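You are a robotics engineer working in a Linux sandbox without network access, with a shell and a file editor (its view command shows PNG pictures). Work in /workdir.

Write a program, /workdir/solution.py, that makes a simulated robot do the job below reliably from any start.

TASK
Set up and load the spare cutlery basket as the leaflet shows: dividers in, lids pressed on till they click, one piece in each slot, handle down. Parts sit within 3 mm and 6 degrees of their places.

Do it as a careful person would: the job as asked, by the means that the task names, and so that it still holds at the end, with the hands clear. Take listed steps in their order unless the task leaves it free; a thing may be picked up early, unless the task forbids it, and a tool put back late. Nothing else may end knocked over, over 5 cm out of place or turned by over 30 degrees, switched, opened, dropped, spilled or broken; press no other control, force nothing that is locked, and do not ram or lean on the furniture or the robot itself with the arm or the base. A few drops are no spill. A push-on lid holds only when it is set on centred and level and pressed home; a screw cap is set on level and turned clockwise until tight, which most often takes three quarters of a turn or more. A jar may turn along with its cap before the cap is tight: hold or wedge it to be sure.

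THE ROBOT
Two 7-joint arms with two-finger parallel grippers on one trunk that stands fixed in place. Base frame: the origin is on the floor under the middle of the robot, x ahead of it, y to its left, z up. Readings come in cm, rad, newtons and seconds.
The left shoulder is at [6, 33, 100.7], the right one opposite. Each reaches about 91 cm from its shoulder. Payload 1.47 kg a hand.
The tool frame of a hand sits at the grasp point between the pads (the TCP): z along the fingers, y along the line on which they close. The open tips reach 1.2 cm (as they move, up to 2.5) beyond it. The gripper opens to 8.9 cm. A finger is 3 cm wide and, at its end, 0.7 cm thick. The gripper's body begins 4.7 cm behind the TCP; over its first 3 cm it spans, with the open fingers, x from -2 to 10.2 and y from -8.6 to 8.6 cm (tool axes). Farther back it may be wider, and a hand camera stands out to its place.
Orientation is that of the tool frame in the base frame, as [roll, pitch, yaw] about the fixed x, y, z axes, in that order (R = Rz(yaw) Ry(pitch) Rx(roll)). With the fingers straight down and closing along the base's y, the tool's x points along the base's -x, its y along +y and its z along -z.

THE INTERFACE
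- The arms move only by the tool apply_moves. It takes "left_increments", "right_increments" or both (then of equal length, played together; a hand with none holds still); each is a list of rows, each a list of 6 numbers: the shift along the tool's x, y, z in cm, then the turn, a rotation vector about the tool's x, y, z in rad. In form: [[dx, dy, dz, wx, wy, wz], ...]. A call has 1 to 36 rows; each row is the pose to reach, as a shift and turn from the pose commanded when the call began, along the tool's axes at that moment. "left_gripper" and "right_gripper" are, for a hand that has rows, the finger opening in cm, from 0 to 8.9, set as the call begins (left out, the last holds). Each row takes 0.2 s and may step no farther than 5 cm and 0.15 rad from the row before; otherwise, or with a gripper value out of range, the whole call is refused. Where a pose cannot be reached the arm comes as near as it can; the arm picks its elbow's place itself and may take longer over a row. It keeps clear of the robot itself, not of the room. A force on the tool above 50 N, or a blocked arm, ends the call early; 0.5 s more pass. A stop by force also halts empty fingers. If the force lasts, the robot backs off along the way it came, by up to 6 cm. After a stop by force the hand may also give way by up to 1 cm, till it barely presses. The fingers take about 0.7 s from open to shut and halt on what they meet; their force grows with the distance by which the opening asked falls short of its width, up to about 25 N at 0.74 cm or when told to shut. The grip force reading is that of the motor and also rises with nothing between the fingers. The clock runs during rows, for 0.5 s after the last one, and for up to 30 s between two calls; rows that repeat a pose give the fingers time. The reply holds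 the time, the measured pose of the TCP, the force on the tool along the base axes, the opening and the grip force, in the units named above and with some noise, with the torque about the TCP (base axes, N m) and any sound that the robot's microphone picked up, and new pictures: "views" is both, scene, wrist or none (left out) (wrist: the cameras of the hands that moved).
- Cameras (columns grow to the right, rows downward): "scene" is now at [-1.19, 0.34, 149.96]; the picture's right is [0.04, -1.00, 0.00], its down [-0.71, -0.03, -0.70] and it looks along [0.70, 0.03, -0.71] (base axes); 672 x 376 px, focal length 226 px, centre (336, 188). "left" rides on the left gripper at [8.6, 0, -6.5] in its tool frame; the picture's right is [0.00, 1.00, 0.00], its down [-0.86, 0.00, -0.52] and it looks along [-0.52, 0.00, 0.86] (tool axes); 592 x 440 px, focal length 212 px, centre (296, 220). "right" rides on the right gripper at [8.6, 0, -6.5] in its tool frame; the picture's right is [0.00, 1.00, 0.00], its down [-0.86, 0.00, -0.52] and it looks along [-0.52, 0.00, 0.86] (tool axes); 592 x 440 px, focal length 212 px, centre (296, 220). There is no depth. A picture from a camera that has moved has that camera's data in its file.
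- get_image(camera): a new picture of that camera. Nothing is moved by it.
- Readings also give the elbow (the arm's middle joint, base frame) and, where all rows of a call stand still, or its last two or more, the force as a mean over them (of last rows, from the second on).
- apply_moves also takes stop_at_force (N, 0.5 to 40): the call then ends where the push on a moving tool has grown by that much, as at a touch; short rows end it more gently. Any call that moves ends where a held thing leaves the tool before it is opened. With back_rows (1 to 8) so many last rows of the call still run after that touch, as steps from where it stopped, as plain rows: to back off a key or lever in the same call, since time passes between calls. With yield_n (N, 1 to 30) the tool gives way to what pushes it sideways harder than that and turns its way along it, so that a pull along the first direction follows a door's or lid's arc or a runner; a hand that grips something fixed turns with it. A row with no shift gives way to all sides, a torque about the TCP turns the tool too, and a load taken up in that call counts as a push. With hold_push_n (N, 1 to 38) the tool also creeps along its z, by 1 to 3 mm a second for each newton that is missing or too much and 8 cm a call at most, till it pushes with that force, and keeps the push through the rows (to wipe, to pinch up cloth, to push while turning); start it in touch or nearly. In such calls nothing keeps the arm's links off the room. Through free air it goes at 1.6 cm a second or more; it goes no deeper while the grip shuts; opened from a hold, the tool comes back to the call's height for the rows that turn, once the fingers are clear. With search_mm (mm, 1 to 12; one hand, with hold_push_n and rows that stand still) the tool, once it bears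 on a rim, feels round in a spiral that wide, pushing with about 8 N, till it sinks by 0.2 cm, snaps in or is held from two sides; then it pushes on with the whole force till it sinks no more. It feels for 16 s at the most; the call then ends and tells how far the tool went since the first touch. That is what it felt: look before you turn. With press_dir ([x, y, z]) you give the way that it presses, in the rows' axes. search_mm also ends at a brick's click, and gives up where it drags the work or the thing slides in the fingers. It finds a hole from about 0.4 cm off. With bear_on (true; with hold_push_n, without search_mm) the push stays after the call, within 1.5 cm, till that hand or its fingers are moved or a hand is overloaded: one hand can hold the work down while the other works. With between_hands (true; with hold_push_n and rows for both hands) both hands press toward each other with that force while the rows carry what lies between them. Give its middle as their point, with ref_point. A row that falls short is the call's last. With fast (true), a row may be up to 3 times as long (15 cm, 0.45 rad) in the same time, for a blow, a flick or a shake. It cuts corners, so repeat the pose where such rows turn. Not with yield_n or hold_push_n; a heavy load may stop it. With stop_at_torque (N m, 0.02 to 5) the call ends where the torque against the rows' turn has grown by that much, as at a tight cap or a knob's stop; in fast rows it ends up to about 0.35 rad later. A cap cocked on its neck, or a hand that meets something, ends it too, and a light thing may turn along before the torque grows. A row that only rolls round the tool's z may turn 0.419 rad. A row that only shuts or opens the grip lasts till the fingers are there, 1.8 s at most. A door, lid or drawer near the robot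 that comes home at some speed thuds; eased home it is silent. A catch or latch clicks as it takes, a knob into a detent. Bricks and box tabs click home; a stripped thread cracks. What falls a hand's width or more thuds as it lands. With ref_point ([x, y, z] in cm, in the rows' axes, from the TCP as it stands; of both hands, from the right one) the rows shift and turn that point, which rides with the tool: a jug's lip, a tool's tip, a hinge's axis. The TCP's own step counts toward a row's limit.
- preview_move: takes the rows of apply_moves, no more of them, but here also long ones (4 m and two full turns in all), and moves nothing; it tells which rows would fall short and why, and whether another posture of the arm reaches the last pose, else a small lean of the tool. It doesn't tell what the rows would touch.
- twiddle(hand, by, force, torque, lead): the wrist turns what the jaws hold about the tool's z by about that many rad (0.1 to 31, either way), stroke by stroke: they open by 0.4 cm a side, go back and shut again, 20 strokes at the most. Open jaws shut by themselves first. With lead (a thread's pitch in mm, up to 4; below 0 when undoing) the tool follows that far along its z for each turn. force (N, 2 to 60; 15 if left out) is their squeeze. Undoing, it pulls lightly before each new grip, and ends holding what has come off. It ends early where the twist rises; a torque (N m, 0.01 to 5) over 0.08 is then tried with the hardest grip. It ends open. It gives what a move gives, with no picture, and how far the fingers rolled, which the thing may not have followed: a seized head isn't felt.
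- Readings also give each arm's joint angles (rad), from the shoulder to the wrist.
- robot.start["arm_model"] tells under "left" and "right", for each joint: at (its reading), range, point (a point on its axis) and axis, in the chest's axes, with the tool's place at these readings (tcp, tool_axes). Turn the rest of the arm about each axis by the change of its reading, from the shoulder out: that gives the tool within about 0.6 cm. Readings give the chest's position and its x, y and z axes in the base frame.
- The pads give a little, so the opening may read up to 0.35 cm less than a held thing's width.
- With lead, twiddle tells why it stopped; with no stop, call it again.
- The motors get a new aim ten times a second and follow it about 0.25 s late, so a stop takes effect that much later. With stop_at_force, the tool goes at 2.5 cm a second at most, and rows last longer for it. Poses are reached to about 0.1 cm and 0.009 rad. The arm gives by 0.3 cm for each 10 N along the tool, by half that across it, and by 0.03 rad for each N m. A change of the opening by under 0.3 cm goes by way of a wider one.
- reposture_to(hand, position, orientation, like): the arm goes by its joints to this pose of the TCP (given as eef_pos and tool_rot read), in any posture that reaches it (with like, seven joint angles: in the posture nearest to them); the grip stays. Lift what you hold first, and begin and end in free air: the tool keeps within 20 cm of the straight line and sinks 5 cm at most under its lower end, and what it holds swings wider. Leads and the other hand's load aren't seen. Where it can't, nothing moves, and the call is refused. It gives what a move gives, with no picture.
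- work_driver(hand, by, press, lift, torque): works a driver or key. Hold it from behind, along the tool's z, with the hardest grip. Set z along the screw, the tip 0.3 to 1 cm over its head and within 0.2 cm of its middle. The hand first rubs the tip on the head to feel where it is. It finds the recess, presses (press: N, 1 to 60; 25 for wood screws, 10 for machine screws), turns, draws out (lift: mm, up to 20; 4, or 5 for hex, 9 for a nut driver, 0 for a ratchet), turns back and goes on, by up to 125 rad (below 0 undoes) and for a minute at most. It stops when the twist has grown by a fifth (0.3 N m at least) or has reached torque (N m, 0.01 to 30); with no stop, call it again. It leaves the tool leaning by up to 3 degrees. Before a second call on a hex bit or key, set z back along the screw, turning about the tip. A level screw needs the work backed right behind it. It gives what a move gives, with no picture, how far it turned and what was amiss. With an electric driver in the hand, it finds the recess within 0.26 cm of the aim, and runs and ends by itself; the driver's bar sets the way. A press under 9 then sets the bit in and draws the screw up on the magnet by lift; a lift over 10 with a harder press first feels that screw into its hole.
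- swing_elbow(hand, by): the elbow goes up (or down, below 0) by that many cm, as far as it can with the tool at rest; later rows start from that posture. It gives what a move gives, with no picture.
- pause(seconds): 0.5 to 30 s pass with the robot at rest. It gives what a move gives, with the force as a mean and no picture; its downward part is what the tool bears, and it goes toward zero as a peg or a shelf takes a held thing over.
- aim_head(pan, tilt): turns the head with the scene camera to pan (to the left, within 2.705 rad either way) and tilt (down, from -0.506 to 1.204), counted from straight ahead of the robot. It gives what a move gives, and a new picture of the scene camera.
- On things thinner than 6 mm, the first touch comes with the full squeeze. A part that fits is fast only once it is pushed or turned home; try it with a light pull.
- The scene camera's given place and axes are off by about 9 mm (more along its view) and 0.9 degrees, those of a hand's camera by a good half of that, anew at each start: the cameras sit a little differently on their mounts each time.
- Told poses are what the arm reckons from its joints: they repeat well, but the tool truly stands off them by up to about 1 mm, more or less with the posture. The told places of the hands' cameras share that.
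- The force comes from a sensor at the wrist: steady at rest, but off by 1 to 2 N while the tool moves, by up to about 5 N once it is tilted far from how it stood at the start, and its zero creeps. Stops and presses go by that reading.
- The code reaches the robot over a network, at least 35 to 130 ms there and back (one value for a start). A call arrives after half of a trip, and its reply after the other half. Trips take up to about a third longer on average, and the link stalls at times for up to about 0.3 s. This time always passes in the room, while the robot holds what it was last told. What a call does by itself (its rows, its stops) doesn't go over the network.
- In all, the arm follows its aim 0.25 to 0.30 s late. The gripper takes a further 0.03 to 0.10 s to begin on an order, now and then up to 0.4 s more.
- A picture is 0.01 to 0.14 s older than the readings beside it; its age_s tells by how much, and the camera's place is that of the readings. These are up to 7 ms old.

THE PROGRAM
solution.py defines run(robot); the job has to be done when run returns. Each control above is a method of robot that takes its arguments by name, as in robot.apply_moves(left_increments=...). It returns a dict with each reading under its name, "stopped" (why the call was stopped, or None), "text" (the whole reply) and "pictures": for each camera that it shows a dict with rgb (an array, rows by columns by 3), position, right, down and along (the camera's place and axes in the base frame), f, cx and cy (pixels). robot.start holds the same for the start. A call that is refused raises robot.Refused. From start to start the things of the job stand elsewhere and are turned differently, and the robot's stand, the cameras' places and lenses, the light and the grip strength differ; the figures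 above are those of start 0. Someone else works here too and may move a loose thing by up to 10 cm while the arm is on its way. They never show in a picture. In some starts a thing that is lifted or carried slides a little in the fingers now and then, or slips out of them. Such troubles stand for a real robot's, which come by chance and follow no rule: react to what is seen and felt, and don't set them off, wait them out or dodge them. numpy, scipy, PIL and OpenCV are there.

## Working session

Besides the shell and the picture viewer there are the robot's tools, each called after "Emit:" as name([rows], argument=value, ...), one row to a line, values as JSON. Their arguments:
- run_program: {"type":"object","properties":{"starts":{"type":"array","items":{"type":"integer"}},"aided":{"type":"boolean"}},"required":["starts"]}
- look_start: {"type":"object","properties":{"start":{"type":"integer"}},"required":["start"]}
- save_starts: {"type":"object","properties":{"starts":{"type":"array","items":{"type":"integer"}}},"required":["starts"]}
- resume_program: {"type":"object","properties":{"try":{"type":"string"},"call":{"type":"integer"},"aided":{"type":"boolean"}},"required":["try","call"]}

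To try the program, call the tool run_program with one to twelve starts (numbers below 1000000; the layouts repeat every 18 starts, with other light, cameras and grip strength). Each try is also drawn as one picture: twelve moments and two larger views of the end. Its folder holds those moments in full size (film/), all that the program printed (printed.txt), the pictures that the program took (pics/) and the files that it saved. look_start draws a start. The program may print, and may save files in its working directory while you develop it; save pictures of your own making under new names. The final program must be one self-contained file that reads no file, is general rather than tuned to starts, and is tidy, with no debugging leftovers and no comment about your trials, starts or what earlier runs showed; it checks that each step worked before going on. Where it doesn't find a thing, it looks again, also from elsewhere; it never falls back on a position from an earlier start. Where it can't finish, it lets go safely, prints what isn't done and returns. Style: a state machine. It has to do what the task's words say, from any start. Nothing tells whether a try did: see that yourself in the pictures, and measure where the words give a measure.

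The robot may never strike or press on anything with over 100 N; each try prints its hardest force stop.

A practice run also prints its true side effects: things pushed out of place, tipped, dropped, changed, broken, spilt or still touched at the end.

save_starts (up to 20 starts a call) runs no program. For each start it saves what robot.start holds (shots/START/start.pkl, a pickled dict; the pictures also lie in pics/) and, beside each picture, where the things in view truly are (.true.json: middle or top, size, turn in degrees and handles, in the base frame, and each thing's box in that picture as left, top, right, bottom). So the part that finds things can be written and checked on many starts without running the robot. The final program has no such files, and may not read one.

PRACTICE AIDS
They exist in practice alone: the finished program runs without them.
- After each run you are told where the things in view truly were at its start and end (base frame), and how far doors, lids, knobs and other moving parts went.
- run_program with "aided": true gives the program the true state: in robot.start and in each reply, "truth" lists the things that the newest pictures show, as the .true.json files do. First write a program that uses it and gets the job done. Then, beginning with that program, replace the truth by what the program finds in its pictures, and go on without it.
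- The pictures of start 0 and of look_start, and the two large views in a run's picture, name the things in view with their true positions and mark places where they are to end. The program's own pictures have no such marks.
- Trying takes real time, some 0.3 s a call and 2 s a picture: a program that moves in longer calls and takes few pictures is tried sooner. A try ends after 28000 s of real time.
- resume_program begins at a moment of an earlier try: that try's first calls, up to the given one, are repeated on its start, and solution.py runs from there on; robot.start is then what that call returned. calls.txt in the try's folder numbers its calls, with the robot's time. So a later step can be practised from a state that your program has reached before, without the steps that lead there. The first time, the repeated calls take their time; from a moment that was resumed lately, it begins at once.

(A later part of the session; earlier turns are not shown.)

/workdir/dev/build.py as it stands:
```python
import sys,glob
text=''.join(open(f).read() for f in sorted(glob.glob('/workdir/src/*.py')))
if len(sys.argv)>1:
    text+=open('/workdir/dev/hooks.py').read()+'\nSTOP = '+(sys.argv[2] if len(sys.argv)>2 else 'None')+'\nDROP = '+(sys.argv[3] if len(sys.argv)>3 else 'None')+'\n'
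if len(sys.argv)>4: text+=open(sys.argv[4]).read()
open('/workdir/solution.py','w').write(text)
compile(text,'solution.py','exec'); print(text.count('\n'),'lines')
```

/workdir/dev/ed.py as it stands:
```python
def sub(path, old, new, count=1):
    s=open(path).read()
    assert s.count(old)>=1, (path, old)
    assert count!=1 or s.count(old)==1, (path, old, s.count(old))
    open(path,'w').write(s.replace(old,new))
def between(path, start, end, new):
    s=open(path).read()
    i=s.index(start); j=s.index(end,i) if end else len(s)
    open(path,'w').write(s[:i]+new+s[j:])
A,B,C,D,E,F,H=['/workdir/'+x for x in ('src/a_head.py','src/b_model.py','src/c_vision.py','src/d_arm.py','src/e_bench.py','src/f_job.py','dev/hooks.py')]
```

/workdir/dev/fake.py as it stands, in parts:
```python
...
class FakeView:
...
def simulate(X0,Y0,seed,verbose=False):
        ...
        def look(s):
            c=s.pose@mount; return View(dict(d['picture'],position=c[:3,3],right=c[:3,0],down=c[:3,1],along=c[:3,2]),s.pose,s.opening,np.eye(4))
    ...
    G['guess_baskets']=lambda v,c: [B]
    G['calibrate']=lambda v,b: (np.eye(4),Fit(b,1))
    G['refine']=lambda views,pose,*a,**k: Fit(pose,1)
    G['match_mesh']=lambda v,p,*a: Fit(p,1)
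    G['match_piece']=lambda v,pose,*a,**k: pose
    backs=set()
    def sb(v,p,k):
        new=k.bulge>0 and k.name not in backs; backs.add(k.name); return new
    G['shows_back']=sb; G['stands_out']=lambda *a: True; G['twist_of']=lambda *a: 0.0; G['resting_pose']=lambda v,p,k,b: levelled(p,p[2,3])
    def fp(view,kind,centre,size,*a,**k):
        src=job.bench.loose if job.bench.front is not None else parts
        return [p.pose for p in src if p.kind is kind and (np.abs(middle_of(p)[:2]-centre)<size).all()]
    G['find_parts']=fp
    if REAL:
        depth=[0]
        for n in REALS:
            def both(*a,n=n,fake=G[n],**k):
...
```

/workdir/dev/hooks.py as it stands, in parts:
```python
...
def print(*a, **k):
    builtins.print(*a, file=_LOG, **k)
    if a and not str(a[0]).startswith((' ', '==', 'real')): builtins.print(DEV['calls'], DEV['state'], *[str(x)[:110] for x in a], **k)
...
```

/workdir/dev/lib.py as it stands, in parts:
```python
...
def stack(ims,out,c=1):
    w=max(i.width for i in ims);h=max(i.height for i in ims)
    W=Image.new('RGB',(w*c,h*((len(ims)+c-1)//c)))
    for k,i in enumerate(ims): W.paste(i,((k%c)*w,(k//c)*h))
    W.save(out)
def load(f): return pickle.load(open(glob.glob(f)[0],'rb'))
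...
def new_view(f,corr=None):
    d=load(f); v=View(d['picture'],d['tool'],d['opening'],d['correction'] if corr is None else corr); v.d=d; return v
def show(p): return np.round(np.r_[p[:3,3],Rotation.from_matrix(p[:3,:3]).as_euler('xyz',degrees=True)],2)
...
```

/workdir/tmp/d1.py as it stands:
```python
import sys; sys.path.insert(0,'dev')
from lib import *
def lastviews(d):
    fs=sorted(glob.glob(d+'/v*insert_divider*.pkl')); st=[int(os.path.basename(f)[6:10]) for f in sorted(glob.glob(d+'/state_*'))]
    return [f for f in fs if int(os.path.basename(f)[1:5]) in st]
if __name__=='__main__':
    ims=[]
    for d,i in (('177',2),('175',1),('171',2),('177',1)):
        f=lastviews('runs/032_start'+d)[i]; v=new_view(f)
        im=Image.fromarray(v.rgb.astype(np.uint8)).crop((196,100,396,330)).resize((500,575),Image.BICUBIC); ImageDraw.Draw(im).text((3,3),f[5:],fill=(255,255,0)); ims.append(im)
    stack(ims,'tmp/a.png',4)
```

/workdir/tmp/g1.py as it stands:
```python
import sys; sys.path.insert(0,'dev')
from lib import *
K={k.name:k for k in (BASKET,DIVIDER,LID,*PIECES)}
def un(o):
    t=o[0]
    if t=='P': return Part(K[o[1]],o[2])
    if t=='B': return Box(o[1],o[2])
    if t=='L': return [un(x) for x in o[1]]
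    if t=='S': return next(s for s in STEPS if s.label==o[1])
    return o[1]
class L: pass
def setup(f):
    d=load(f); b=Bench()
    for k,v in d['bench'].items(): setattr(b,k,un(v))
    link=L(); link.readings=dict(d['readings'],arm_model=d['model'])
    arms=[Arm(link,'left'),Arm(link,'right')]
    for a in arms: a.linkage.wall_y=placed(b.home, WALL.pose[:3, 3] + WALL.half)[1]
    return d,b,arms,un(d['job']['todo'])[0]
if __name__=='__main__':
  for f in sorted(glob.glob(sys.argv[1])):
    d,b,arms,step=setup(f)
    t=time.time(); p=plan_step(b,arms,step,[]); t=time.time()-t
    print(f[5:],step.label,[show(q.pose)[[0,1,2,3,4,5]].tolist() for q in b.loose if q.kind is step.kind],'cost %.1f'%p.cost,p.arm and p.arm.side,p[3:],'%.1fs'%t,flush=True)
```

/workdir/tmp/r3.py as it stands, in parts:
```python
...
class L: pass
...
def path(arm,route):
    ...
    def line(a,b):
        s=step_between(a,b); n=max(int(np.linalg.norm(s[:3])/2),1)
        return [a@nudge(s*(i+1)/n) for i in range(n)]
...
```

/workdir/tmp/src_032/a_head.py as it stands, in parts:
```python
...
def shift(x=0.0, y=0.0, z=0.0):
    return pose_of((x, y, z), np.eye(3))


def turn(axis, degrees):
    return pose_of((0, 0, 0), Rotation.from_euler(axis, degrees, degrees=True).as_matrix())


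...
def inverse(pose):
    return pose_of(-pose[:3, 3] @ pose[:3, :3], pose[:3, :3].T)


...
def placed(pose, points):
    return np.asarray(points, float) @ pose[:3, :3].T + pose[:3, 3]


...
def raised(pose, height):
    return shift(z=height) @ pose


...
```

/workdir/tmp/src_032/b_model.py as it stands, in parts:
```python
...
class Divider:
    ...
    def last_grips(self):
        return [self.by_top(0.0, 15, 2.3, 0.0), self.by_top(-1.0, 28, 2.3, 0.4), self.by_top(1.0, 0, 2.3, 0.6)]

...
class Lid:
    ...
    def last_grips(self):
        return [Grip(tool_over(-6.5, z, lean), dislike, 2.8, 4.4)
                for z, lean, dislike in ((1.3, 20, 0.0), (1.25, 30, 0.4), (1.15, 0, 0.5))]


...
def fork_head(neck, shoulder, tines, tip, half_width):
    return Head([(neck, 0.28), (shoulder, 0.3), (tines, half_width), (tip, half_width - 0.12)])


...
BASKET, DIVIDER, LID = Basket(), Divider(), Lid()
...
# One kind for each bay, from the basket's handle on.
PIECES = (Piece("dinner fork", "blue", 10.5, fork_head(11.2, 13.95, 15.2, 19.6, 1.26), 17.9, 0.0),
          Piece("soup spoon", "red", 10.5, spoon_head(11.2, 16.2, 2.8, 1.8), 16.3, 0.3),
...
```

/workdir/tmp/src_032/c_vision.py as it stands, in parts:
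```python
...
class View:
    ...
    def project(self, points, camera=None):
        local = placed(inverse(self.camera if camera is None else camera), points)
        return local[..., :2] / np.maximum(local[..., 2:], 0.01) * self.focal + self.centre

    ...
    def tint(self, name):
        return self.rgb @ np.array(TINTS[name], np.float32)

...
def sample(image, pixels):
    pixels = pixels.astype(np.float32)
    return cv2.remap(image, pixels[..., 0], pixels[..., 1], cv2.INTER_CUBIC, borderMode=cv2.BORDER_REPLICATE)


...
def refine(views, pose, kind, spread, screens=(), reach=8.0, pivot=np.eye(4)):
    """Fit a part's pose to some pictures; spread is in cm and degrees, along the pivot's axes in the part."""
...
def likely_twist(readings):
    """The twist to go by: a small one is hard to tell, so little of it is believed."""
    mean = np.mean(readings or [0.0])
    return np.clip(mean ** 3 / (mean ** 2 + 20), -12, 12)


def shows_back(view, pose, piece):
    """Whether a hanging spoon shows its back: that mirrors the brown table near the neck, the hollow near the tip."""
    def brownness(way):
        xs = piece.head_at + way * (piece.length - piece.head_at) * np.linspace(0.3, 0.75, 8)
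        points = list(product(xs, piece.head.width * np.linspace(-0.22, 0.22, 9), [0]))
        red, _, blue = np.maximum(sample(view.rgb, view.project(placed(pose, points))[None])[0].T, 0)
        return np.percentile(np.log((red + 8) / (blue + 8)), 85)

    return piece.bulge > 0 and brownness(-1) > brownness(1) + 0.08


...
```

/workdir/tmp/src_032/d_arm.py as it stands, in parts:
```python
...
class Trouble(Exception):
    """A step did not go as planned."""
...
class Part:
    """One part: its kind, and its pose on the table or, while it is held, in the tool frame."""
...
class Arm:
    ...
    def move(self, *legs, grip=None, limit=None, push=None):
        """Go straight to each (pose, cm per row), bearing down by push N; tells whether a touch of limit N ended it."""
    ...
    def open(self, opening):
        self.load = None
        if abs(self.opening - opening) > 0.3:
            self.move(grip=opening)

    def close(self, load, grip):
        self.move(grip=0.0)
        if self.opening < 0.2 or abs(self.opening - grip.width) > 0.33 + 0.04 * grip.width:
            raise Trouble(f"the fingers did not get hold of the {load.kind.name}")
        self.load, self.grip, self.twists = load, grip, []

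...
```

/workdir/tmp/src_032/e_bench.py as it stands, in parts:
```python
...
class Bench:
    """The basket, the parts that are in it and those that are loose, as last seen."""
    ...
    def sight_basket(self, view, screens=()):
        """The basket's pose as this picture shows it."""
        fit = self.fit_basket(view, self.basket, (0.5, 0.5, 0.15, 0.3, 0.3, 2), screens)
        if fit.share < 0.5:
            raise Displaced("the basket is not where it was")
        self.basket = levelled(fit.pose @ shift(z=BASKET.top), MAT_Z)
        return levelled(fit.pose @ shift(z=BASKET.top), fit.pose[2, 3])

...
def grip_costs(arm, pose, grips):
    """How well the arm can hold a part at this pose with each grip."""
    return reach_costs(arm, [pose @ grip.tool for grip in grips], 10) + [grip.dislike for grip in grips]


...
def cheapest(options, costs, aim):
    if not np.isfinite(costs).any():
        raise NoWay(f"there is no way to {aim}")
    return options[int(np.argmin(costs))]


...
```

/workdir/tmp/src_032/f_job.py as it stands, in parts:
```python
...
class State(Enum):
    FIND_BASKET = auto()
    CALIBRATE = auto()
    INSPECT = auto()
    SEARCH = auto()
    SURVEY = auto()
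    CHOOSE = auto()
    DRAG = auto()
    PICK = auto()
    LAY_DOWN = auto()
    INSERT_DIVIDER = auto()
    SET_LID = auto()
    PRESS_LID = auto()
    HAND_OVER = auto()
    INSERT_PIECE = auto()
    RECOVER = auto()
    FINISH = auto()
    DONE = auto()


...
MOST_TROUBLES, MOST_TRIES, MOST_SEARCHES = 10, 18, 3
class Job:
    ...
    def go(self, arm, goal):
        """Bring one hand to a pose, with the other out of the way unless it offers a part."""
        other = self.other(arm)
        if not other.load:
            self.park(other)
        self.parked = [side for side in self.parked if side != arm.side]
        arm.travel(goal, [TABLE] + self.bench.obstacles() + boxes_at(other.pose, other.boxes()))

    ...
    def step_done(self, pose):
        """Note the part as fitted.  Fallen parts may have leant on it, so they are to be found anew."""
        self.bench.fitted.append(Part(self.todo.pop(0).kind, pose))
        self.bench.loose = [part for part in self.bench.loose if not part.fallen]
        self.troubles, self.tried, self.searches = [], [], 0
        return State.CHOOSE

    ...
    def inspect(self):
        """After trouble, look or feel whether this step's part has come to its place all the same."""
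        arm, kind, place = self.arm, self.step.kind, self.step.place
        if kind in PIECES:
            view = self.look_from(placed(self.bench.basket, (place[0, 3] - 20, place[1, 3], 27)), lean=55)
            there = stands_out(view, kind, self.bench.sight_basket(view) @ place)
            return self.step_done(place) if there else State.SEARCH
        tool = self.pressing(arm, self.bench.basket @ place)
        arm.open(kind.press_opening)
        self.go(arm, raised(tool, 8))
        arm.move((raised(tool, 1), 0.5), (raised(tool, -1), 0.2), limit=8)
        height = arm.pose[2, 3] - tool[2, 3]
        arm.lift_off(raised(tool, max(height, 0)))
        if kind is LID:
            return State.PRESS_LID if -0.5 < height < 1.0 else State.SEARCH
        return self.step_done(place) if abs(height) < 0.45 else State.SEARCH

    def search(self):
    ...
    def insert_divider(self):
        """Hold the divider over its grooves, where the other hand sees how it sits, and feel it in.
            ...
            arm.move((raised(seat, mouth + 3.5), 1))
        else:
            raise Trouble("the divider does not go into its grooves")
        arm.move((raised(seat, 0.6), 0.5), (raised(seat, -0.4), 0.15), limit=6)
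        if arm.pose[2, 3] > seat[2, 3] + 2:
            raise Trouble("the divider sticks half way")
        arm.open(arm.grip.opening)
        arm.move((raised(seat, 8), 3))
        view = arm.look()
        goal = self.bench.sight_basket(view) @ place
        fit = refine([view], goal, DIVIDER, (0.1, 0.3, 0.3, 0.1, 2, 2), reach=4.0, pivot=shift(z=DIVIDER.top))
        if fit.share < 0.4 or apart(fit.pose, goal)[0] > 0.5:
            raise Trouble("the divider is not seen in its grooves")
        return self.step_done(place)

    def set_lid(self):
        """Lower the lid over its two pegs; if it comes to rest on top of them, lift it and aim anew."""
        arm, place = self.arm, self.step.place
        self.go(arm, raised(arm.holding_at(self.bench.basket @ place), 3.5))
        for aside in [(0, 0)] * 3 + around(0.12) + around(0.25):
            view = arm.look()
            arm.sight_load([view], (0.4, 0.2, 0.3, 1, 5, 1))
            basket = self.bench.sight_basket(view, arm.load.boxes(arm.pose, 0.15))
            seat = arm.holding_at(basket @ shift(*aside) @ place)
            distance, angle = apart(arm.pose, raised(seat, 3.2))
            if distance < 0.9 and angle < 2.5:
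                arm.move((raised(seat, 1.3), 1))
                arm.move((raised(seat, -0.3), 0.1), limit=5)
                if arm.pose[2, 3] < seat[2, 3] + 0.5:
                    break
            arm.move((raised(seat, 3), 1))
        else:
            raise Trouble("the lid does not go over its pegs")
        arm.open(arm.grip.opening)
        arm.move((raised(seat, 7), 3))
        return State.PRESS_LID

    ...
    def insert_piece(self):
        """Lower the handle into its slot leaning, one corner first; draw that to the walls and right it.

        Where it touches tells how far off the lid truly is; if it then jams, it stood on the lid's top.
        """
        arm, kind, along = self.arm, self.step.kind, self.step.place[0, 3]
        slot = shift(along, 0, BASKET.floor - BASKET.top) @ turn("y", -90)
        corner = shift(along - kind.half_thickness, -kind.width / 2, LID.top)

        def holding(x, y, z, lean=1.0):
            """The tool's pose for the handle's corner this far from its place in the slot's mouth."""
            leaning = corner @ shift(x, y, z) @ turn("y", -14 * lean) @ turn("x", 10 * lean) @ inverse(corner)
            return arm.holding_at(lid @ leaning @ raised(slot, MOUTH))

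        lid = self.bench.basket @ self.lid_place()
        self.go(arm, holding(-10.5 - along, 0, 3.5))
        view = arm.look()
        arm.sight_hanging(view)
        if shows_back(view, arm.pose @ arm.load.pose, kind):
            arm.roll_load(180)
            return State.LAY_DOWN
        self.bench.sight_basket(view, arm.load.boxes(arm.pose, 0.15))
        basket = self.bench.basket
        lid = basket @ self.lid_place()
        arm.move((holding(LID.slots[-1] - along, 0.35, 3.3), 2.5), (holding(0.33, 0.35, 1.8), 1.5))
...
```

```bash
cd /workdir && export OMP_NUM_THREADS=1 && python3 - <<'EOF'
import sys; sys.path.insert(0,'dev')
from ed import *
sub(C,'''def shows_back(view, pose, piece):''','''def divider_ends(view, pose):
    """How far aside of this pose each end of a divider stands, by the sharp sides of its pale top."""
    xs, asides = np.linspace(-4.5, 4.5, 37), np.arange(-1.6, 1.61, 0.08)
    ends = np.array(list(product(asides, asides)))
    ys = ends @ [0.5 - xs / 10.2, 0.5 + xs / 10.2]

    def greyness(aside):
        points = np.stack(np.broadcast_arrays(xs, ys + aside, DIVIDER.top), -1)
        return np.log(np.maximum(sample(view.tint("grey"), view.project(placed(pose, points))), 0) + 5)

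    sides = [np.clip(greyness(0.08 * side) - greyness(0.32 * side), -0.1, 0.5) for side in (1, -1)]
    return ends[sum(sides).mean(1).argmax()]


def shows_back(view, pose, piece):''')
EOF
cat > tmp/d2.py <<'EOF'
import sys; sys.path.insert(0,'dev'); sys.path.insert(0,'tmp')
from g1 import *
from d1 import lastviews
out=[]
for d in sorted(glob.glob('runs/02[3-6]*')+glob.glob('runs/03[12]*'))[int(sys.argv[1])::2]:
    row=[]
    for f in lastviews(d):
        n=int(os.path.basename(f)[1:5]); s=[x for x in sorted(glob.glob(d+'/state_*insert_divider.pkl')) if int(os.path.basename(x)[6:10])<n][-1]
        dd=load(s); b=Bench()
        for k,v in dd['bench'].items(): setattr(b,k,un(v))
        step=un(dd['job']['todo'])[0]; v=new_view(f)
        try: goal=b.sight_basket(v)@step.place
        except Trouble: continue
        e=divider_ends(v,goal); row.append(np.round(e,2).tolist()); out.append((f,goal))
    print(d[5:],row,'  <<<' if row and np.abs(row).max()>0.25 else '',flush=True)
pickle.dump(out,open('tmp/d2_%s.pkl'%sys.argv[1],'wb'))
EOF
python3 tmp/d2.py 0 > tmp/o1.txt 2>&1 & python3 tmp/d2.py 1 > tmp/o2.txt 2>&1; wait; cat tmp/o1.txt tmp/o2.txt | wc -l; cat tmp/o1.txt tmp/o2.txt | grep "<<<\|rror"; tail -8 tmp/o1.txt
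```

```text
72
023_start84 [[0.0, 0.08], [-0.16, 0.48], [-0.08, 0.0]]   <<<
023_start88 [[-0.08, 0.56], [-0.08, 0.4], [-0.16, 0.48]]   <<<
024_start102 [[0.0, 0.0], [0.0, -0.08], [0.0, 0.48]]   <<<
024_start98 [[-0.16, 0.56], [-0.08, 0.0], [-0.16, 0.32]]   <<<
025_start134 [[0.16, 0.24], [-0.08, 0.08], [-0.08, 0.32]]   <<<
026_start140 [[0.0, 0.0], [0.0, -0.32], [0.0, 0.32]]   <<<
026_start146 [[-0.08, 0.48], [0.0, 0.16], [-0.08, 0.4]]   <<<
031_start154 [[-0.08, 0.48], [-0.16, 0.48], [-0.08, 0.4]]   <<<
031_start167 [[0.08, 0.0], [0.0, 0.0], [-0.08, 0.4]]   <<<
032_start171 [[0.0, -0.08], [0.08, 0.32], [0.0, -0.08]]   <<<
032_start173 [[0.0, 0.48], [-0.16, -0.16], [-0.16, 0.4]]   <<<
032_start175 [[-0.08, 0.0], [0.0, 0.4], [-0.08, 0.48]]   <<<
032_start177 [[0.0, 0.0], [0.0, -0.08], [0.0, 0.72]]   <<<
032_start181 [[0.08, 0.0], [-0.08, 0.4], [0.0, -0.16]]   <<<
023_start85 [[0.16, 0.08], [-0.08, 0.48], [-0.16, 0.48]]   <<<
023_start91 [[0.08, 0.0], [0.0, 0.4], [-0.16, -0.08]]   <<<
023_start93 [[-0.08, 0.4], [0.0, 0.32], [-0.08, 0.08]]   <<<
023_start95 [[0.08, 0.0], [0.0, 0.08], [-0.16, 0.56]]   <<<
024_start101 [[-0.08, 0.56], [0.0, -0.08], [0.0, -0.08]]   <<<
024_start103 [[0.08, 0.0], [-0.16, 0.48], [-0.08, 0.48]]   <<<
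024_start97 [[0.08, -0.08], [0.0, -0.08], [-0.16, 0.4]]   <<<
025_start127 [[-0.08, 0.0], [0.0, -0.08], [-0.16, 0.48]]   <<<
025_start135 [[0.0, 0.16], [-0.16, 0.08], [-0.08, 0.48]]   <<<
026_start147 [[0.0, -0.08], [-0.08, -0.16], [0.0, 0.4]]   <<<
026_start149 [[0.08, 0.08], [0.16, 0.0], [-0.08, 0.4]]   <<<
031_start168 [[0.0, 0.0], [0.0, -0.08], [-0.08, 0.48]]   <<<
032_start172 [[0.08, -0.08], [0.0, -0.08], [-0.16, 0.48]]   <<<
032_start178 [[-0.08, 0.4], [-0.08, -0.08], [-0.08, -0.08]]   <<<
031_start167 [[0.08, 0.0], [0.0, 0.0], [-0.08, 0.4]]   <<<
031_start169 [[0.08, 0.0], [-0.08, -0.08], [0.0, 0.0]] 
032_start171 [[0.0, -0.08], [0.08, 0.32], [0.0, -0.08]]   <<<
032_start173 [[0.0, 0.48], [-0.16, -0.16], [-0.16, 0.4]]   <<<
032_start175 [[-0.08, 0.0], [0.0, 0.4], [-0.08, 0.48]]   <<<
032_start177 [[0.0, 0.0], [0.0, -0.08], [0.0, 0.72]]   <<<
032_start179 [[0.0, -0.08], [-0.08, -0.08], [0.0, -0.08]] 
032_start181 [[0.08, 0.0], [-0.08, 0.4], [0.0, -0.16]]   <<<
```

```bash
cd /workdir && export OMP_NUM_THREADS=1 && cat > tmp/d3.py <<'EOF'
import sys; sys.path.insert(0,'dev')
from lib import *
A=load('tmp/d2_0.pkl')+load('tmp/d2_1.pkl'); ims=[]
sel=[x for x in A if np.abs(divider_ends(new_view(x[0]),x[1])).max()>0.45]
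sel=sorted(sel,key=lambda x:'start177' not in x[0])[:16]
for f,goal in sel:
    v=new_view(f); xs=np.arange(6.5,-6.5,-0.02); ys=np.arange(1.25,-1.25,-0.02)
    P=np.stack(np.broadcast_arrays(xs[:,None],ys[None],DIVIDER.top),-1)
    im=sample(v.rgb,v.project(placed(goal,P))); im=255*(np.clip(im,0,255)/255)**0.7
    im=Image.fromarray(im.astype(np.uint8)); d=ImageDraw.Draw(im); d.line([62,0,62,30],fill=(255,0,255)); d.line([62,620,62,650],fill=(255,0,255)); d.text((2,2),f[14:23],fill=(255,255,0)); ims.append(im)
stack(ims,'tmp/a.png',16)
EOF
python3 tmp/d3.py
```

```text
(no output)
```

View /workdir/tmp/a.png

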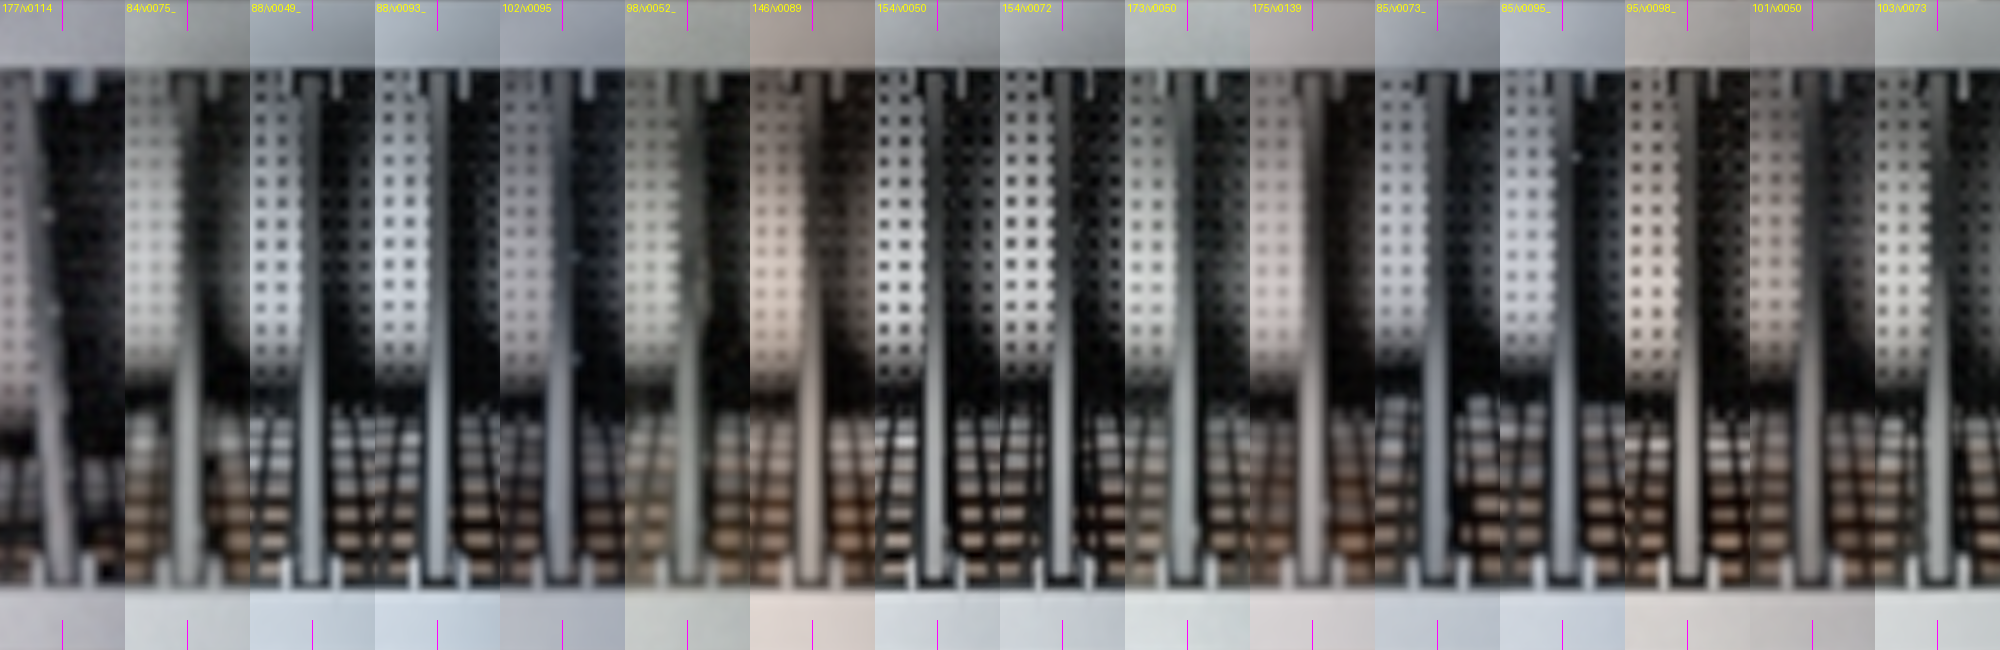

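```bash
cd /workdir && export OMP_NUM_THREADS=1 && cat > tmp/d4.py <<'EOF'
import sys; sys.path.insert(0,'dev')
from lib import *
A=load('tmp/d2_0.pkl')+load('tmp/d2_1.pkl')
asides=np.r_[np.arange(-1.6,-0.79,0.08),np.arange(-0.16,0.17,0.08),np.arange(0.8,1.61,0.08)]
ends=np.array(list(product(asides,asides))); good=np.abs(ends).max(1)<0.3
def scores(view,pose,cap,lo,off):
    xs=np.linspace(-4.5,4.5,37); ys=ends@[0.5-xs/10.2,0.5+xs/10.2]; T=view.tint('grey')
    def g(a):
        P=np.stack(np.broadcast_arrays(xs,ys+a,DIVIDER.top),-1)
        return np.log(np.maximum(sample(T,view.project(placed(pose,P))),0)+off)
    s=sum(np.clip(g(0.08*k)-g(0.32*k),lo,cap) for k in (1,-1)).mean(1)
    return s[good].max(),s[~good].max()
V=[(f,new_view(f),g) for f,g in A]
for cap,lo,off in ((0.5,-0.1,5),(0.3,-0.1,5),(0.3,0,5),(0.2,0,5),(0.3,-0.3,5),(1,-0.1,5),(0.2,-0.05,2)):
    m=[];bad=None;syn=[];lv=[]
    for i,(f,v,g) in enumerate(V):
        a,b=scores(v,g,cap,lo,off)
        if 'start177/v0114' in f: bad=(a,b); continue
        m.append(a-b); lv.append(a)
        e=(5.1,-5.1)[i%2]; a,b=scores(v,g@shift(e)@turn('z',(4.9,-4.9)[i//2%2])@shift(-e),cap,lo,off); syn.append(a-b)
    print(cap,lo,off,'good margin',np.percentile(m,[0,1,5,50]).round(3),'level',np.percentile(lv,[0,5,50]).round(2),'177',np.round(bad,3),'skewed margin',np.percentile(syn,[50,95,99,100]).round(3))
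EOF
python3 tmp/d4.py
```

```text
0.5 -0.1 5 good margin [0.066 0.074 0.117 0.223] level [0.6  0.64 0.7 ] 177 [0.425 0.642] skewed margin [-0.399 -0.091 -0.045 -0.031]
0.3 -0.1 5 good margin [0.    0.015 0.032 0.115] level [0.35 0.38 0.43] 177 [0.246 0.389] skewed margin [-0.251 -0.019  0.003  0.013]
0.3 0 5 good margin [0.019 0.027 0.05  0.106] level [0.41 0.43 0.46] 177 [0.317 0.433] skewed margin [-0.2   -0.032 -0.02  -0.013]
0.2 0 5 good margin [-0.002  0.007  0.022  0.062] level [0.28 0.29 0.31] 177 [0.219 0.297] skewed margin [-0.13  -0.013  0.001  0.006]
0.3 -0.3 5 good margin [-0.067 -0.049 -0.031  0.126] level [0.25 0.3  0.38] 177 [0.132 0.325] skewed margin [-0.337  0.03   0.085  0.091]
1 -0.1 5 good margin [0.224 0.262 0.344 0.553] level [0.94 1.1  1.31] 177 [0.71  1.011] skewed margin [-0.776 -0.341 -0.218 -0.143]
0.2 -0.05 2 good margin [-0.01  -0.003  0.014  0.07 ] level [0.25 0.26 0.3 ] 177 [0.185 0.275] skewed margin [-0.152 -0.007  0.011  0.019]
```

```bash
cd /workdir && export OMP_NUM_THREADS=1 && cat > tmp/s4.py <<'EOF'
import sys,re,numpy as np
E={171:{'soup spoon 3':1,'cake fork 1':-1},172:{'soup spoon 1':2,'soup spoon 3':-2,'coffee spoon 2':1,'coffee spoon 3':1},173:{'dinner fork 1':-4,'cake fork 2':3,'coffee spoon 2':1,'coffee spoon 3':1},174:{'cake fork 1':3,'cake fork 3':-1,'coffee spoon 2':-1},175:{'dinner fork 2':-4,'coffee spoon 3':1},176:{'dinner fork 1':1,'cake fork 3':-1},177:{'dinner fork 1':-3,'coffee spoon 1':-1,'coffee spoon 2':-2},178:{'soup spoon 2':-1,'soup spoon 3':-1,'cake fork 1':1},179:{},180:{'soup spoon 1':1,'cake fork 3':-1,'coffee spoon 1':1},181:{'dinner fork 1':-6},182:{'dinner fork 2':1,'coffee spoon 3':1}}
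def lk(r):
    m=np.mean(r or [0.]); return np.clip(m**3/(m*m+20),-12,12)
rows=[]
for d in E:
    L=open(f'runs/032_start{d}/log.txt').read().split('\n'); state=''; R={}; side={}
    for l in L:
        if l.startswith('=='):
            state=l[3:].split(' (')[0]
            if state.startswith('insert_piece'): R[state[13:]]=[]
        if state.startswith('insert_piece'):
            if 'twist' in l: r=R[state[13:]]; r.append(lk(r)+float(l.split()[1]))
            m=re.match(r'  (\d+) t(\d+) (\w) app',l)
            if m: side[state[13:]]=m.group(3)
    for k,r in R.items(): rows.append((np.mean(r),lk(r),E[d].get(k,0),d,k,side[k],np.round(r,1).tolist()))
rows.sort()
for r in rows:
    if abs(r[0])>2.4 or abs(r[2])>1: print('m %.1f c %.1f e %d'%r[:3],*r[3:])
for k in ('dinner','soup','cake','coffee'):
  for s in 'lr':
    m=[r[0] for r in rows if r[4].startswith(k) and r[5]==s]
    if m: print(k,s,len(m),np.round(np.median(m),1),np.round(np.std(m),1))
EOF
python3 tmp/s4.py; cat > tmp/d5.py <<'EOF'
exec(open('tmp/d4.py').read().split('for cap')[0])
lv=[max(scores(v,g@shift(y=-6),1,-0.1,5)) for i,(f,v,g) in enumerate(V) if i+1<len(V) and V[i+1][0][:17]==f[:17]]
print(np.percentile(lv,[0,50,90,99,100]))
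EOF
python3 tmp/d5.py
```

```text
m -7.4 c -5.4 e -6 181 dinner fork 1 r [-6.7, -8.0]
m -6.6 c -4.6 e -3 177 dinner fork 1 l [-6.9, -6.4]
m -6.1 c -3.9 e -2 172 soup spoon 3 r [-4.7, -7.5]
m -4.1 c -1.9 e -4 173 dinner fork 1 r [-3.9, -4.3]
m -3.6 c -1.4 e 0 179 coffee spoon 1 r [-3.3, -3.9]
m -3.3 c -1.1 e -4 175 dinner fork 2 r [-0.6, -5.9]
m -3.2 c -1.1 e 0 178 dinner fork 2 r [-3.1, -3.3]
m -3.1 c -1.0 e 1 176 dinner fork 1 r [-2.9, -3.3]
m -3.0 c -0.9 e 0 182 dinner fork 3 r [-2.3, -3.7]
m -2.9 c -0.9 e -1 177 coffee spoon 1 r [-0.9, -4.9]
m -2.9 c -0.8 e 0 179 dinner fork 1 l [-2.7, -3.0]
m -2.6 c -0.7 e -2 177 coffee spoon 2 r [-1.8, -3.5]
m -2.5 c -0.6 e 0 178 dinner fork 1 r [-3.3, -1.7]
m -2.5 c -0.6 e 0 172 dinner fork 2 r [-3.1, -1.8]
m -1.1 c -0.1 e 2 172 soup spoon 1 r [-0.2, -1.9]
m 0.7 c 0.0 e 3 174 cake fork 1 l [1.3, 0.0]
m 2.7 c 0.8 e 0 180 coffee spoon 3 r [2.8, 2.7]
m 3.2 c 1.1 e 3 173 cake fork 2 l [1.9, 4.5]
m 3.3 c 1.2 e 0 181 dinner fork 3 r [3.3]
dinner l 5 -1.2 2.4
dinner r 31 -1.1 1.8
soup l 2 -0.4 0.0
soup r 31 -0.4 1.2
cake l 27 0.6 1.0
cake r 6 1.0 0.7
coffee l 24 0.3 0.8
coffee r 9 -0.3 2.0
[0.164 0.286 0.43  0.474 0.513]
```

```bash
cd /workdir && export OMP_NUM_THREADS=1 && python3 - <<'EOF'
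import sys; sys.path.insert(0,'dev')
from ed import *
between(C,'def divider_ends(view, pose):','def shows_back(','''def sight_divider(view, seat):
    """The pose of a divider in the basket, by the sharp sides of its pale top, and whether it is in its grooves.

    Each of its ends stands either in its groove or beyond one of the groove's ribs.
    """
    def greyness(aside):
        points = placed(seat, np.stack(np.broadcast_arrays(xs, ys + aside, DIVIDER.top), -1))
        return np.log(np.maximum(sample(view.tint("grey"), view.project(points)), 0) + 5)

    xs, ends = np.linspace(-4.5, 4.5, 37), np.array(list(product(0.08 * np.r_[-20:-9, -2:3, 10:21], repeat=2)))
    ys = ends @ [0.5 - xs / 10.2, 0.5 + xs / 10.2]
    likeness = sum(np.clip(greyness(0.08 * side) - greyness(0.32 * side), -0.1, 1) for side in (1, -1)).mean(1)
    if likeness.max() < 0.7:
        raise Trouble("the divider is not seen in the basket")
    near, far = ends[likeness.argmax()]
    pose = seat @ shift(y=(near + far) / 2) @ turn("z", np.degrees((far - near) / 10.2))
    return pose, max(abs(near), abs(far)) < 0.5


''')
sub(C,'''np.clip(mean ** 3 / (mean ** 2 + 20), -12, 12)''','''np.clip(1.3 * mean ** 3 / (mean ** 2 + 16), -12, 12)''')
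sub(B,'''fork_head(11.2, 13.95, 15.2, 19.6, 1.26), 17.9, 0.0)''','''fork_head(11.2, 13.95, 15.2, 19.6, 1.26), 16.4, 0.0)''')
sub(F,'''    INSERT_DIVIDER = auto()
''','''    INSERT_DIVIDER = auto()
    CHECK_DIVIDER = auto()
''')
sub(F,'''        return self.step_done(place) if abs(height) < 0.45 else State.SEARCH
''','''        return State.CHECK_DIVIDER if abs(height) < 0.45 else State.SEARCH
''')
between(F,'''        view = arm.look()
        goal = self.bench.sight_basket(view) @ place
        fit = refine([view], goal, DIVIDER''','''    def set_lid(self):''','''        return State.CHECK_DIVIDER

    def check_divider(self):
        """See that both ends stand in their grooves; if not, draw the divider out to put it in anew."""
        arm, view = self.arm, self.arm.look()
        pose, seated = sight_divider(view, self.bench.sight_basket(view) @ self.step.place)
        if seated:
            return self.step_done(self.step.place)
        if len(self.tried) >= MOST_TRIES:
            return State.FINISH
        print(f"{self.step.label}: it stands beside its grooves")
        grip = cheapest(DIVIDER.last_grips(), grip_costs(arm, pose, DIVIDER.last_grips()), "draw the divider out")
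        tool = pose @ grip.tool
        self.tried.append(tool)
        arm.move((raised(tool, 7), 3), (raised(tool, 3.5), 2), grip=grip.opening)
        if arm.move((tool, 0.4), limit=4):
            raise Trouble("the fingers met something above the divider")
        arm.close(Part(DIVIDER, inverse(grip.tool)), grip)
        arm.move((raised(tool, 2), 0.5), (raised(tool, BASKET.top + 3), 1.5))
        return State.INSERT_DIVIDER

''')
sub(F,'''        Where it touches tells how far off the lid truly is; if it then jams, it stood on the lid's top.
''','''        First it is looked at before the basket: a spoon leaning, to show its hollow, and a fork upright.
        Where it touches tells how far off the lid truly is; if it then jams, it stood on the lid's top.
''')
sub(F,'''        def holding(x, y, z, lean=1.0):
            """The tool's pose for the handle's corner this far from its place in the slot's mouth."""
            leaning = corner @ shift(x, y, z) @ turn("y", -14 * lean) @ turn("x", 10 * lean) @ inverse(corner)
''','''        def holding(x, y, z, lean=1.0, back=14):
            """The tool's pose for the handle's corner this far from its place in the slot's mouth."""
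            leaning = corner @ shift(x, y, z) @ turn("y", -back * lean) @ turn("x", 10 * lean) @ inverse(corner)
''')
sub(F,'''        self.go(arm, holding(-10.5 - along, 0, 3.5))
''','''        self.go(arm, holding(-10.5 - along, 0, 3.5, back=14 if kind.bulge else -3))
''')
EOF
awk 'length>120' src/*.py
cat > tmp/d6.py <<'EOF'
import sys; sys.path.insert(0,'dev')
from lib import *
A=load('tmp/d2_0.pkl')+load('tmp/d2_1.pkl'); n=0
for f,g in A:
    p,ok=sight_divider(new_view(f),g); n+=ok
    if not ok: print(f,show(p),show(g))
print(n,len(A))
EOF
python3 tmp/d6.py
sed -i "s/G\['shows_back'\]=sb;/G['sight_divider']=lambda v,s,n=[0]: (n.__setitem__(0,n[0]+1),(s,n[0]!=2))[1]; G['shows_back']=sb;/" dev/fake.py
python3 dev/build.py dev "lambda job,name: job.step.label.startswith('lid 1')" None; ls runs/032_start181/state_01[6-9]* runs/032_start179/state_0[12][0-9]*choose*
```

```text
runs/032_start177/v0114_insert_divider_r.pkl [ 79.04 -13.18  75.22   0.     0.     4.2 ] [ 79.04 -13.58  75.22   0.     0.    -0.3 ]
215 216
2348 lines
runs/032_start179/state_0103_choose.pkl
runs/032_start179/state_0124_choose.pkl
runs/032_start179/state_0146_choose.pkl
runs/032_start179/state_0169_choose.pkl
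runs/032_start179/state_0189_choose.pkl
runs/032_start179/state_0206_choose.pkl
runs/032_start179/state_0238_choose.pkl
runs/032_start179/state_0254_choose.pkl
runs/032_start179/state_0285_choose.pkl
runs/032_start181/state_0166_set_lid.pkl
runs/032_start181/state_0173_press_lid.pkl
runs/032_start181/state_0179_choose.pkl
runs/032_start181/state_0179_pick.pkl
runs/032_start181/state_0187_hand_over.pkl
```

Emit:
resume_program(try="032_start177", call=126)

```text
start 177: the program crashed; ended at 313 s after 0 calls; force stops 0; side effects: none; picture: runs/033_start177/film.png
truly, at the start (base frame, cm): basket divider middle [63.0, -0.3, 78.4], turned -90.0 degrees; basket divider middle [63.0, -5.5, 78.4], turned -90.0 degrees; basket divider middle [63.0, -10.7, 78.4], turned -90.0 degrees; dinner fork middle [78.3, 36.0, 76.2], turned -90.0 degrees; dinner fork middle [78.3, 31.6, 76.2], turned -90.0 degrees; dinner fork middle [78.3, 27.2, 76.2], turned -90.0 degrees; soup spoon middle [78.0, 22.4, 76.1], turned -90.0 degrees; soup spoon middle [78.0, 17.3, 76.1], turned -90.0 degrees; soup spoon middle [78.0, 12.2, 76.1], turned -90.0 degrees; cake fork middle [76.1, -23.8, 76.2], turned -90.0 degrees; cake fork middle [76.1, -28.2, 76.2], turned -90.0 degrees; cake fork middle [76.1, -32.6, 76.2], turned -90.0 degrees; coffee spoon middle [75.9, -37.1, 76.2], turned -90.0 degrees; coffee spoon middle [75.9, -41.5, 76.2], turned -90.0 degrees; coffee spoon middle [75.9, -45.9, 76.2], turned -90.0 degrees; slotted lid middle [56.4, 31.9, 75.9], turned 176.0 degrees
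truly, at the end (base frame, cm): basket divider middle [79.2, -1.6, 78.8], turned -90.0 degrees; basket divider middle [79.2, -7.6, 78.8], turned -91.0 degrees; basket divider middle [79.0, -13.1, 78.8], turned -86.0 degrees; dinner fork middle [78.3, 36.0, 76.2], turned -90.0 degrees; dinner fork middle [78.3, 31.6, 76.2], turned -90.0 degrees; dinner fork middle [78.3, 27.2, 76.2], turned -90.0 degrees; soup spoon middle [78.0, 22.4, 76.1], turned -90.0 degrees; soup spoon middle [78.0, 17.3, 76.1], turned -90.0 degrees; soup spoon middle [78.0, 12.2, 76.1], turned -90.0 degrees; cake fork middle [76.1, -23.8, 76.2], turned -90.0 degrees; cake fork middle [76.1, -28.2, 76.2], turned -90.0 degrees; cake fork middle [76.1, -32.6, 76.2], turned -90.0 degrees; coffee spoon middle [75.9, -37.1, 76.2], turned -90.0 degrees; coffee spoon middle [75.9, -41.5, 76.2], turned -90.0 degrees; coffee spoon middle [75.9, -45.9, 76.2], turned -90.0 degrees; slotted lid middle [56.4, 31.9, 75.9], turned 176.0 degrees
Traceback (most recent call last):
  File "solution.py", line 2325, in run
    DEV['t0'] = time.time(); DEV['seed'] = int(np.asarray(robot.start['pictures']['scene']['rgb'], np.int64).sum()) if 'arm_model' in robot.start else 0
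                                                          ~~~~~~~~~~~~~~~~~~~~~~~^^^^^^^^^
KeyError: 'scene'
```

Emit:
resume_program(try="032_start177", call=118)

```text
start 177: the program ran to its end; ended at 364 s after 30 calls; force stops 0; side effects: none; picture: runs/034_start177/film.png
truly, at the start (base frame, cm): basket divider middle [63.0, -0.3, 78.4], turned -90.0 degrees; basket divider middle [63.0, -5.5, 78.4], turned -90.0 degrees; basket divider middle [63.0, -10.7, 78.4], turned -90.0 degrees; dinner fork middle [78.3, 36.0, 76.2], turned -90.0 degrees; dinner fork middle [78.3, 31.6, 76.2], turned -90.0 degrees; dinner fork middle [78.3, 27.2, 76.2], turned -90.0 degrees; soup spoon middle [78.0, 22.4, 76.1], turned -90.0 degrees; soup spoon middle [78.0, 17.3, 76.1], turned -90.0 degrees; soup spoon middle [78.0, 12.2, 76.1], turned -90.0 degrees; cake fork middle [76.1, -23.8, 76.2], turned -90.0 degrees; cake fork middle [76.1, -28.2, 76.2], turned -90.0 degrees; cake fork middle [76.1, -32.6, 76.2], turned -90.0 degrees; coffee spoon middle [75.9, -37.1, 76.2], turned -90.0 degrees; coffee spoon middle [75.9, -41.5, 76.2], turned -90.0 degrees; coffee spoon middle [75.9, -45.9, 76.2], turned -90.0 degrees; slotted lid middle [56.4, 31.9, 75.9], turned 176.0 degrees
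truly, at the end (base frame, cm): basket divider middle [79.2, -1.6, 78.8], turned -90.0 degrees; basket divider middle [79.2, -7.6, 78.8], turned -90.0 degrees; basket divider middle [79.2, -13.6, 78.8], turned -90.0 degrees; soup spoon middle [78.0, 17.3, 76.1], turned -90.0 degrees; soup spoon middle [78.0, 12.2, 76.1], turned -90.0 degrees; cake fork middle [76.1, -23.8, 76.2], turned -90.0 degrees; cake fork middle [76.1, -28.2, 76.2], turned -90.0 degrees; cake fork middle [76.1, -32.6, 76.2], turned -90.0 degrees; coffee spoon middle [75.9, -37.1, 76.2], turned -90.0 degrees; coffee spoon middle [75.9, -41.5, 76.2], turned -90.0 degrees; coffee spoon middle [75.9, -45.9, 76.2], turned -90.0 degrees; slotted lid middle [56.4, 31.9, 75.9], turned 176.0 degrees; slotted lid middle [59.9, 6.4, 75.9], turned 101.0 degrees; slotted lid middle [60.5, -23.0, 75.9], turned 2.0 degrees; slotted lid middle [60.1, -36.9, 75.9], turned 99.0 degrees; spare cutlery basket middle [79.1, -6.3, 79.1], turned -90.0 degrees
0  start keys ['stopped', 'text', 'time', 'left_eef_pos', 'left_tool_rot', 'left_wrist_force', 'left_torque', 'left_gripper_
0  resuming /workdir/runs/032_start177/state_0118_find_basket.pkl
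130 check_divider divider 3: it stands beside its grooves
```

```bash
cd /workdir && export OMP_NUM_THREADS=1 && cat > tmp/extra.py <<'EOF'
STEPS = [s for s in STEPS if s.label in ('divider 1','divider 2','divider 3','lid 1','lid 3','dinner fork 1','dinner fork 2','dinner fork 3','cake fork 1')]
EOF
python3 dev/build.py dev None None tmp/extra.py
```

```text
2350 lines
```

Emit:
run_program(starts=[179,181,170], aided=true)

```text
start 179: the program ran to its end; ended at 664 s after 322 calls; force stops 0; side effects: none; picture: runs/035_start179/film.png
truly, at the start (base frame, cm): basket divider middle [63.0, 9.7, 78.4], turned -90.0 degrees; basket divider middle [63.0, 4.5, 78.4], turned -90.0 degrees; basket divider middle [63.0, -0.7, 78.4], turned -90.0 degrees; dinner fork middle [78.3, 46.0, 76.2], turned -90.0 degrees; dinner fork middle [78.3, 41.6, 76.2], turned -90.0 degrees; dinner fork middle [78.3, 37.2, 76.2], turned -90.0 degrees; soup spoon middle [78.0, 32.4, 76.1], turned -90.0 degrees; soup spoon middle [78.0, 27.3, 76.1], turned -90.0 degrees; soup spoon middle [78.0, 22.2, 76.1], turned -90.0 degrees; cake fork middle [76.1, -13.8, 76.2], turned -90.0 degrees; cake fork middle [76.1, -18.2, 76.2], turned -90.0 degrees; cake fork middle [76.1, -22.6, 76.2], turned -90.0 degrees; coffee spoon middle [75.9, -27.1, 76.2], turned -90.0 degrees; coffee spoon middle [75.9, -31.5, 76.2], turned -90.0 degrees; coffee spoon middle [75.9, -35.9, 76.2], turned -90.0 degrees; slotted lid middle [59.2, 41.7, 75.9], turned -48.0 degrees
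truly, at the end (base frame, cm): basket divider middle [79.5, 8.7, 78.8], turned -90.0 degrees; basket divider middle [79.5, 2.7, 78.8], turned -90.0 degrees; basket divider middle [79.5, -3.3, 78.8], turned -90.0 degrees; dinner fork middle [82.7, 11.5, 85.0], turned -89.0 degrees; dinner fork middle [79.4, 11.7, 85.0], turned -90.0 degrees; dinner fork middle [76.2, 11.7, 85.0], turned -90.0 degrees; soup spoon middle [78.0, 32.4, 76.1], turned -90.0 degrees; soup spoon middle [78.0, 27.3, 76.1], turned -90.0 degrees; soup spoon middle [78.0, 22.2, 76.1], turned -90.0 degrees; cake fork middle [82.6, -0.3, 82.8], turned -90.0 degrees; cake fork middle [76.1, -18.2, 76.2], turned -90.0 degrees; cake fork middle [76.1, -22.6, 76.2], turned -90.0 degrees; coffee spoon middle [75.9, -27.1, 76.2], turned -90.0 degrees; coffee spoon middle [75.9, -31.5, 76.2], turned -90.0 degrees; coffee spoon middle [75.9, -35.9, 76.2], turned -90.0 degrees; slotted lid middle [79.5, 11.6, 83.7], turned -90.0 degrees
319 finish The basket is set up and loaded.

start 181: the program ran to its end; ended at 689 s after 335 calls; force stops 0; side effects: none; picture: runs/035_start181/film.png
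truly, at the start (base frame, cm): basket divider middle [53.0, 4.7, 78.4], turned -90.0 degrees; basket divider middle [53.0, -0.5, 78.4], turned -90.0 degrees; basket divider middle [53.0, -5.7, 78.4], turned -90.0 degrees; dinner fork middle [68.3, 41.0, 76.2], turned -90.0 degrees; dinner fork middle [68.3, 36.6, 76.2], turned -90.0 degrees; dinner fork middle [68.3, 32.2, 76.2], turned -90.0 degrees; soup spoon middle [68.0, 27.4, 76.1], turned -90.0 degrees; soup spoon middle [68.0, 22.3, 76.1], turned -90.0 degrees; soup spoon middle [68.0, 17.2, 76.1], turned -90.0 degrees; cake fork middle [66.1, -18.8, 76.2], turned -90.0 degrees; cake fork middle [66.1, -23.2, 76.2], turned -90.0 degrees; cake fork middle [66.1, -27.6, 76.2], turned -90.0 degrees; coffee spoon middle [65.9, -32.1, 76.2], turned -90.0 degrees; coffee spoon middle [65.9, -36.5, 76.2], turned -90.0 degrees; coffee spoon middle [65.9, -40.9, 76.2], turned -90.0 degrees; slotted lid middle [50.5, 35.0, 75.9], turned 3.0 degrees
truly, at the end (base frame, cm): basket divider middle [69.4, 3.6, 78.8], turned -90.0 degrees; basket divider middle [69.4, -2.4, 78.8], turned -90.0 degrees; basket divider middle [69.4, -8.3, 78.8], turned 90.0 degrees; dinner fork middle [72.5, 6.7, 85.0], turned -90.0 degrees; dinner fork middle [69.3, 6.7, 85.0], turned -89.0 degrees; dinner fork middle [66.0, 6.7, 85.0], turned -90.0 degrees; soup spoon middle [68.0, 27.4, 76.1], turned -90.0 degrees; soup spoon middle [68.0, 22.3, 76.1], turned -90.0 degrees; soup spoon middle [68.0, 17.2, 76.1], turned -90.0 degrees; cake fork middle [72.6, -5.3, 82.8], turned -93.0 degrees; cake fork middle [66.1, -23.2, 76.2], turned -90.0 degrees; cake fork middle [66.1, -27.6, 76.2], turned -90.0 degrees; coffee spoon middle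 [65.9, -32.1, 76.2], turned -90.0 degrees; coffee spoon middle [65.9, -36.5, 76.2], turned -90.0 degrees; coffee spoon middle [65.9, -40.9, 76.2], turned -90.0 degrees; slotted lid middle [69.3, 6.6, 83.7], turned 90.0 degrees
83 insert_divider divider 3: the part slipped out of the fingers
132 pick lid 1: the fingers did not get hold of the lid
333 finish The basket is set up and loaded.

start 170: the program ran to its end; ended at 600 s after 299 calls; force stops 0; side effects: none; picture: runs/035_start170/film.png
truly, at the start (base frame, cm): basket divider middle [48.0, -10.3, 78.4], turned -90.0 degrees; basket divider middle [48.0, -15.5, 78.4], turned -90.0 degrees; basket divider middle [48.0, -20.7, 78.4], turned -90.0 degrees; dinner fork middle [63.3, 26.0, 76.2], turned -90.0 degrees; dinner fork middle [63.3, 21.6, 76.2], turned -90.0 degrees; dinner fork middle [63.3, 17.2, 76.2], turned -90.0 degrees; soup spoon middle [63.0, 12.4, 76.1], turned -90.0 degrees; soup spoon middle [63.0, 7.3, 76.1], turned -90.0 degrees; soup spoon middle [63.0, 2.2, 76.1], turned -90.0 degrees; cake fork middle [61.1, -33.8, 76.2], turned -90.0 degrees; cake fork middle [61.1, -38.2, 76.2], turned -90.0 degrees; cake fork middle [61.1, -42.6, 76.2], turned -90.0 degrees; coffee spoon middle [60.9, -47.1, 76.2], turned -90.0 degrees; coffee spoon middle [60.9, -51.5, 76.2], turned -90.0 degrees; coffee spoon middle [60.9, -55.9, 76.2], turned -90.0 degrees; slotted lid middle [48.3, 28.3, 75.9], turned 174.0 degrees
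truly, at the end (base frame, cm): basket divider middle [64.4, -11.3, 78.8], turned -91.0 degrees; basket divider middle [64.4, -17.3, 78.8], turned -90.0 degrees; basket divider middle [64.4, -23.4, 78.8], turned -91.0 degrees; dinner fork middle [67.7, -8.3, 85.0], turned -90.0 degrees; dinner fork middle [64.3, -8.3, 85.0], turned -90.0 degrees; dinner fork middle [61.0, -8.3, 85.0], turned -90.0 degrees; soup spoon middle [63.0, 12.4, 76.1], turned -90.0 degrees; soup spoon middle [63.0, 7.3, 76.1], turned -90.0 degrees; soup spoon middle [63.0, 2.2, 76.1], turned -90.0 degrees; cake fork middle [67.5, -20.3, 82.8], turned -91.0 degrees; cake fork middle [61.1, -38.2, 76.2], turned -90.0 degrees; cake fork middle [61.1, -42.6, 76.2], turned -90.0 degrees; coffee spoon middle [60.9, -47.1, 76.2], turned -90.0 degrees; coffee spoon middle [60.9, -51.5, 76.2], turned -90.0 degrees; coffee spoon middle [60.9, -55.9, 76.2], turned -90.0 degrees; slotted lid middle [64.3, -8.4, 83.7], turned 90.0 degrees
295 finish The basket is set up and loaded.
```

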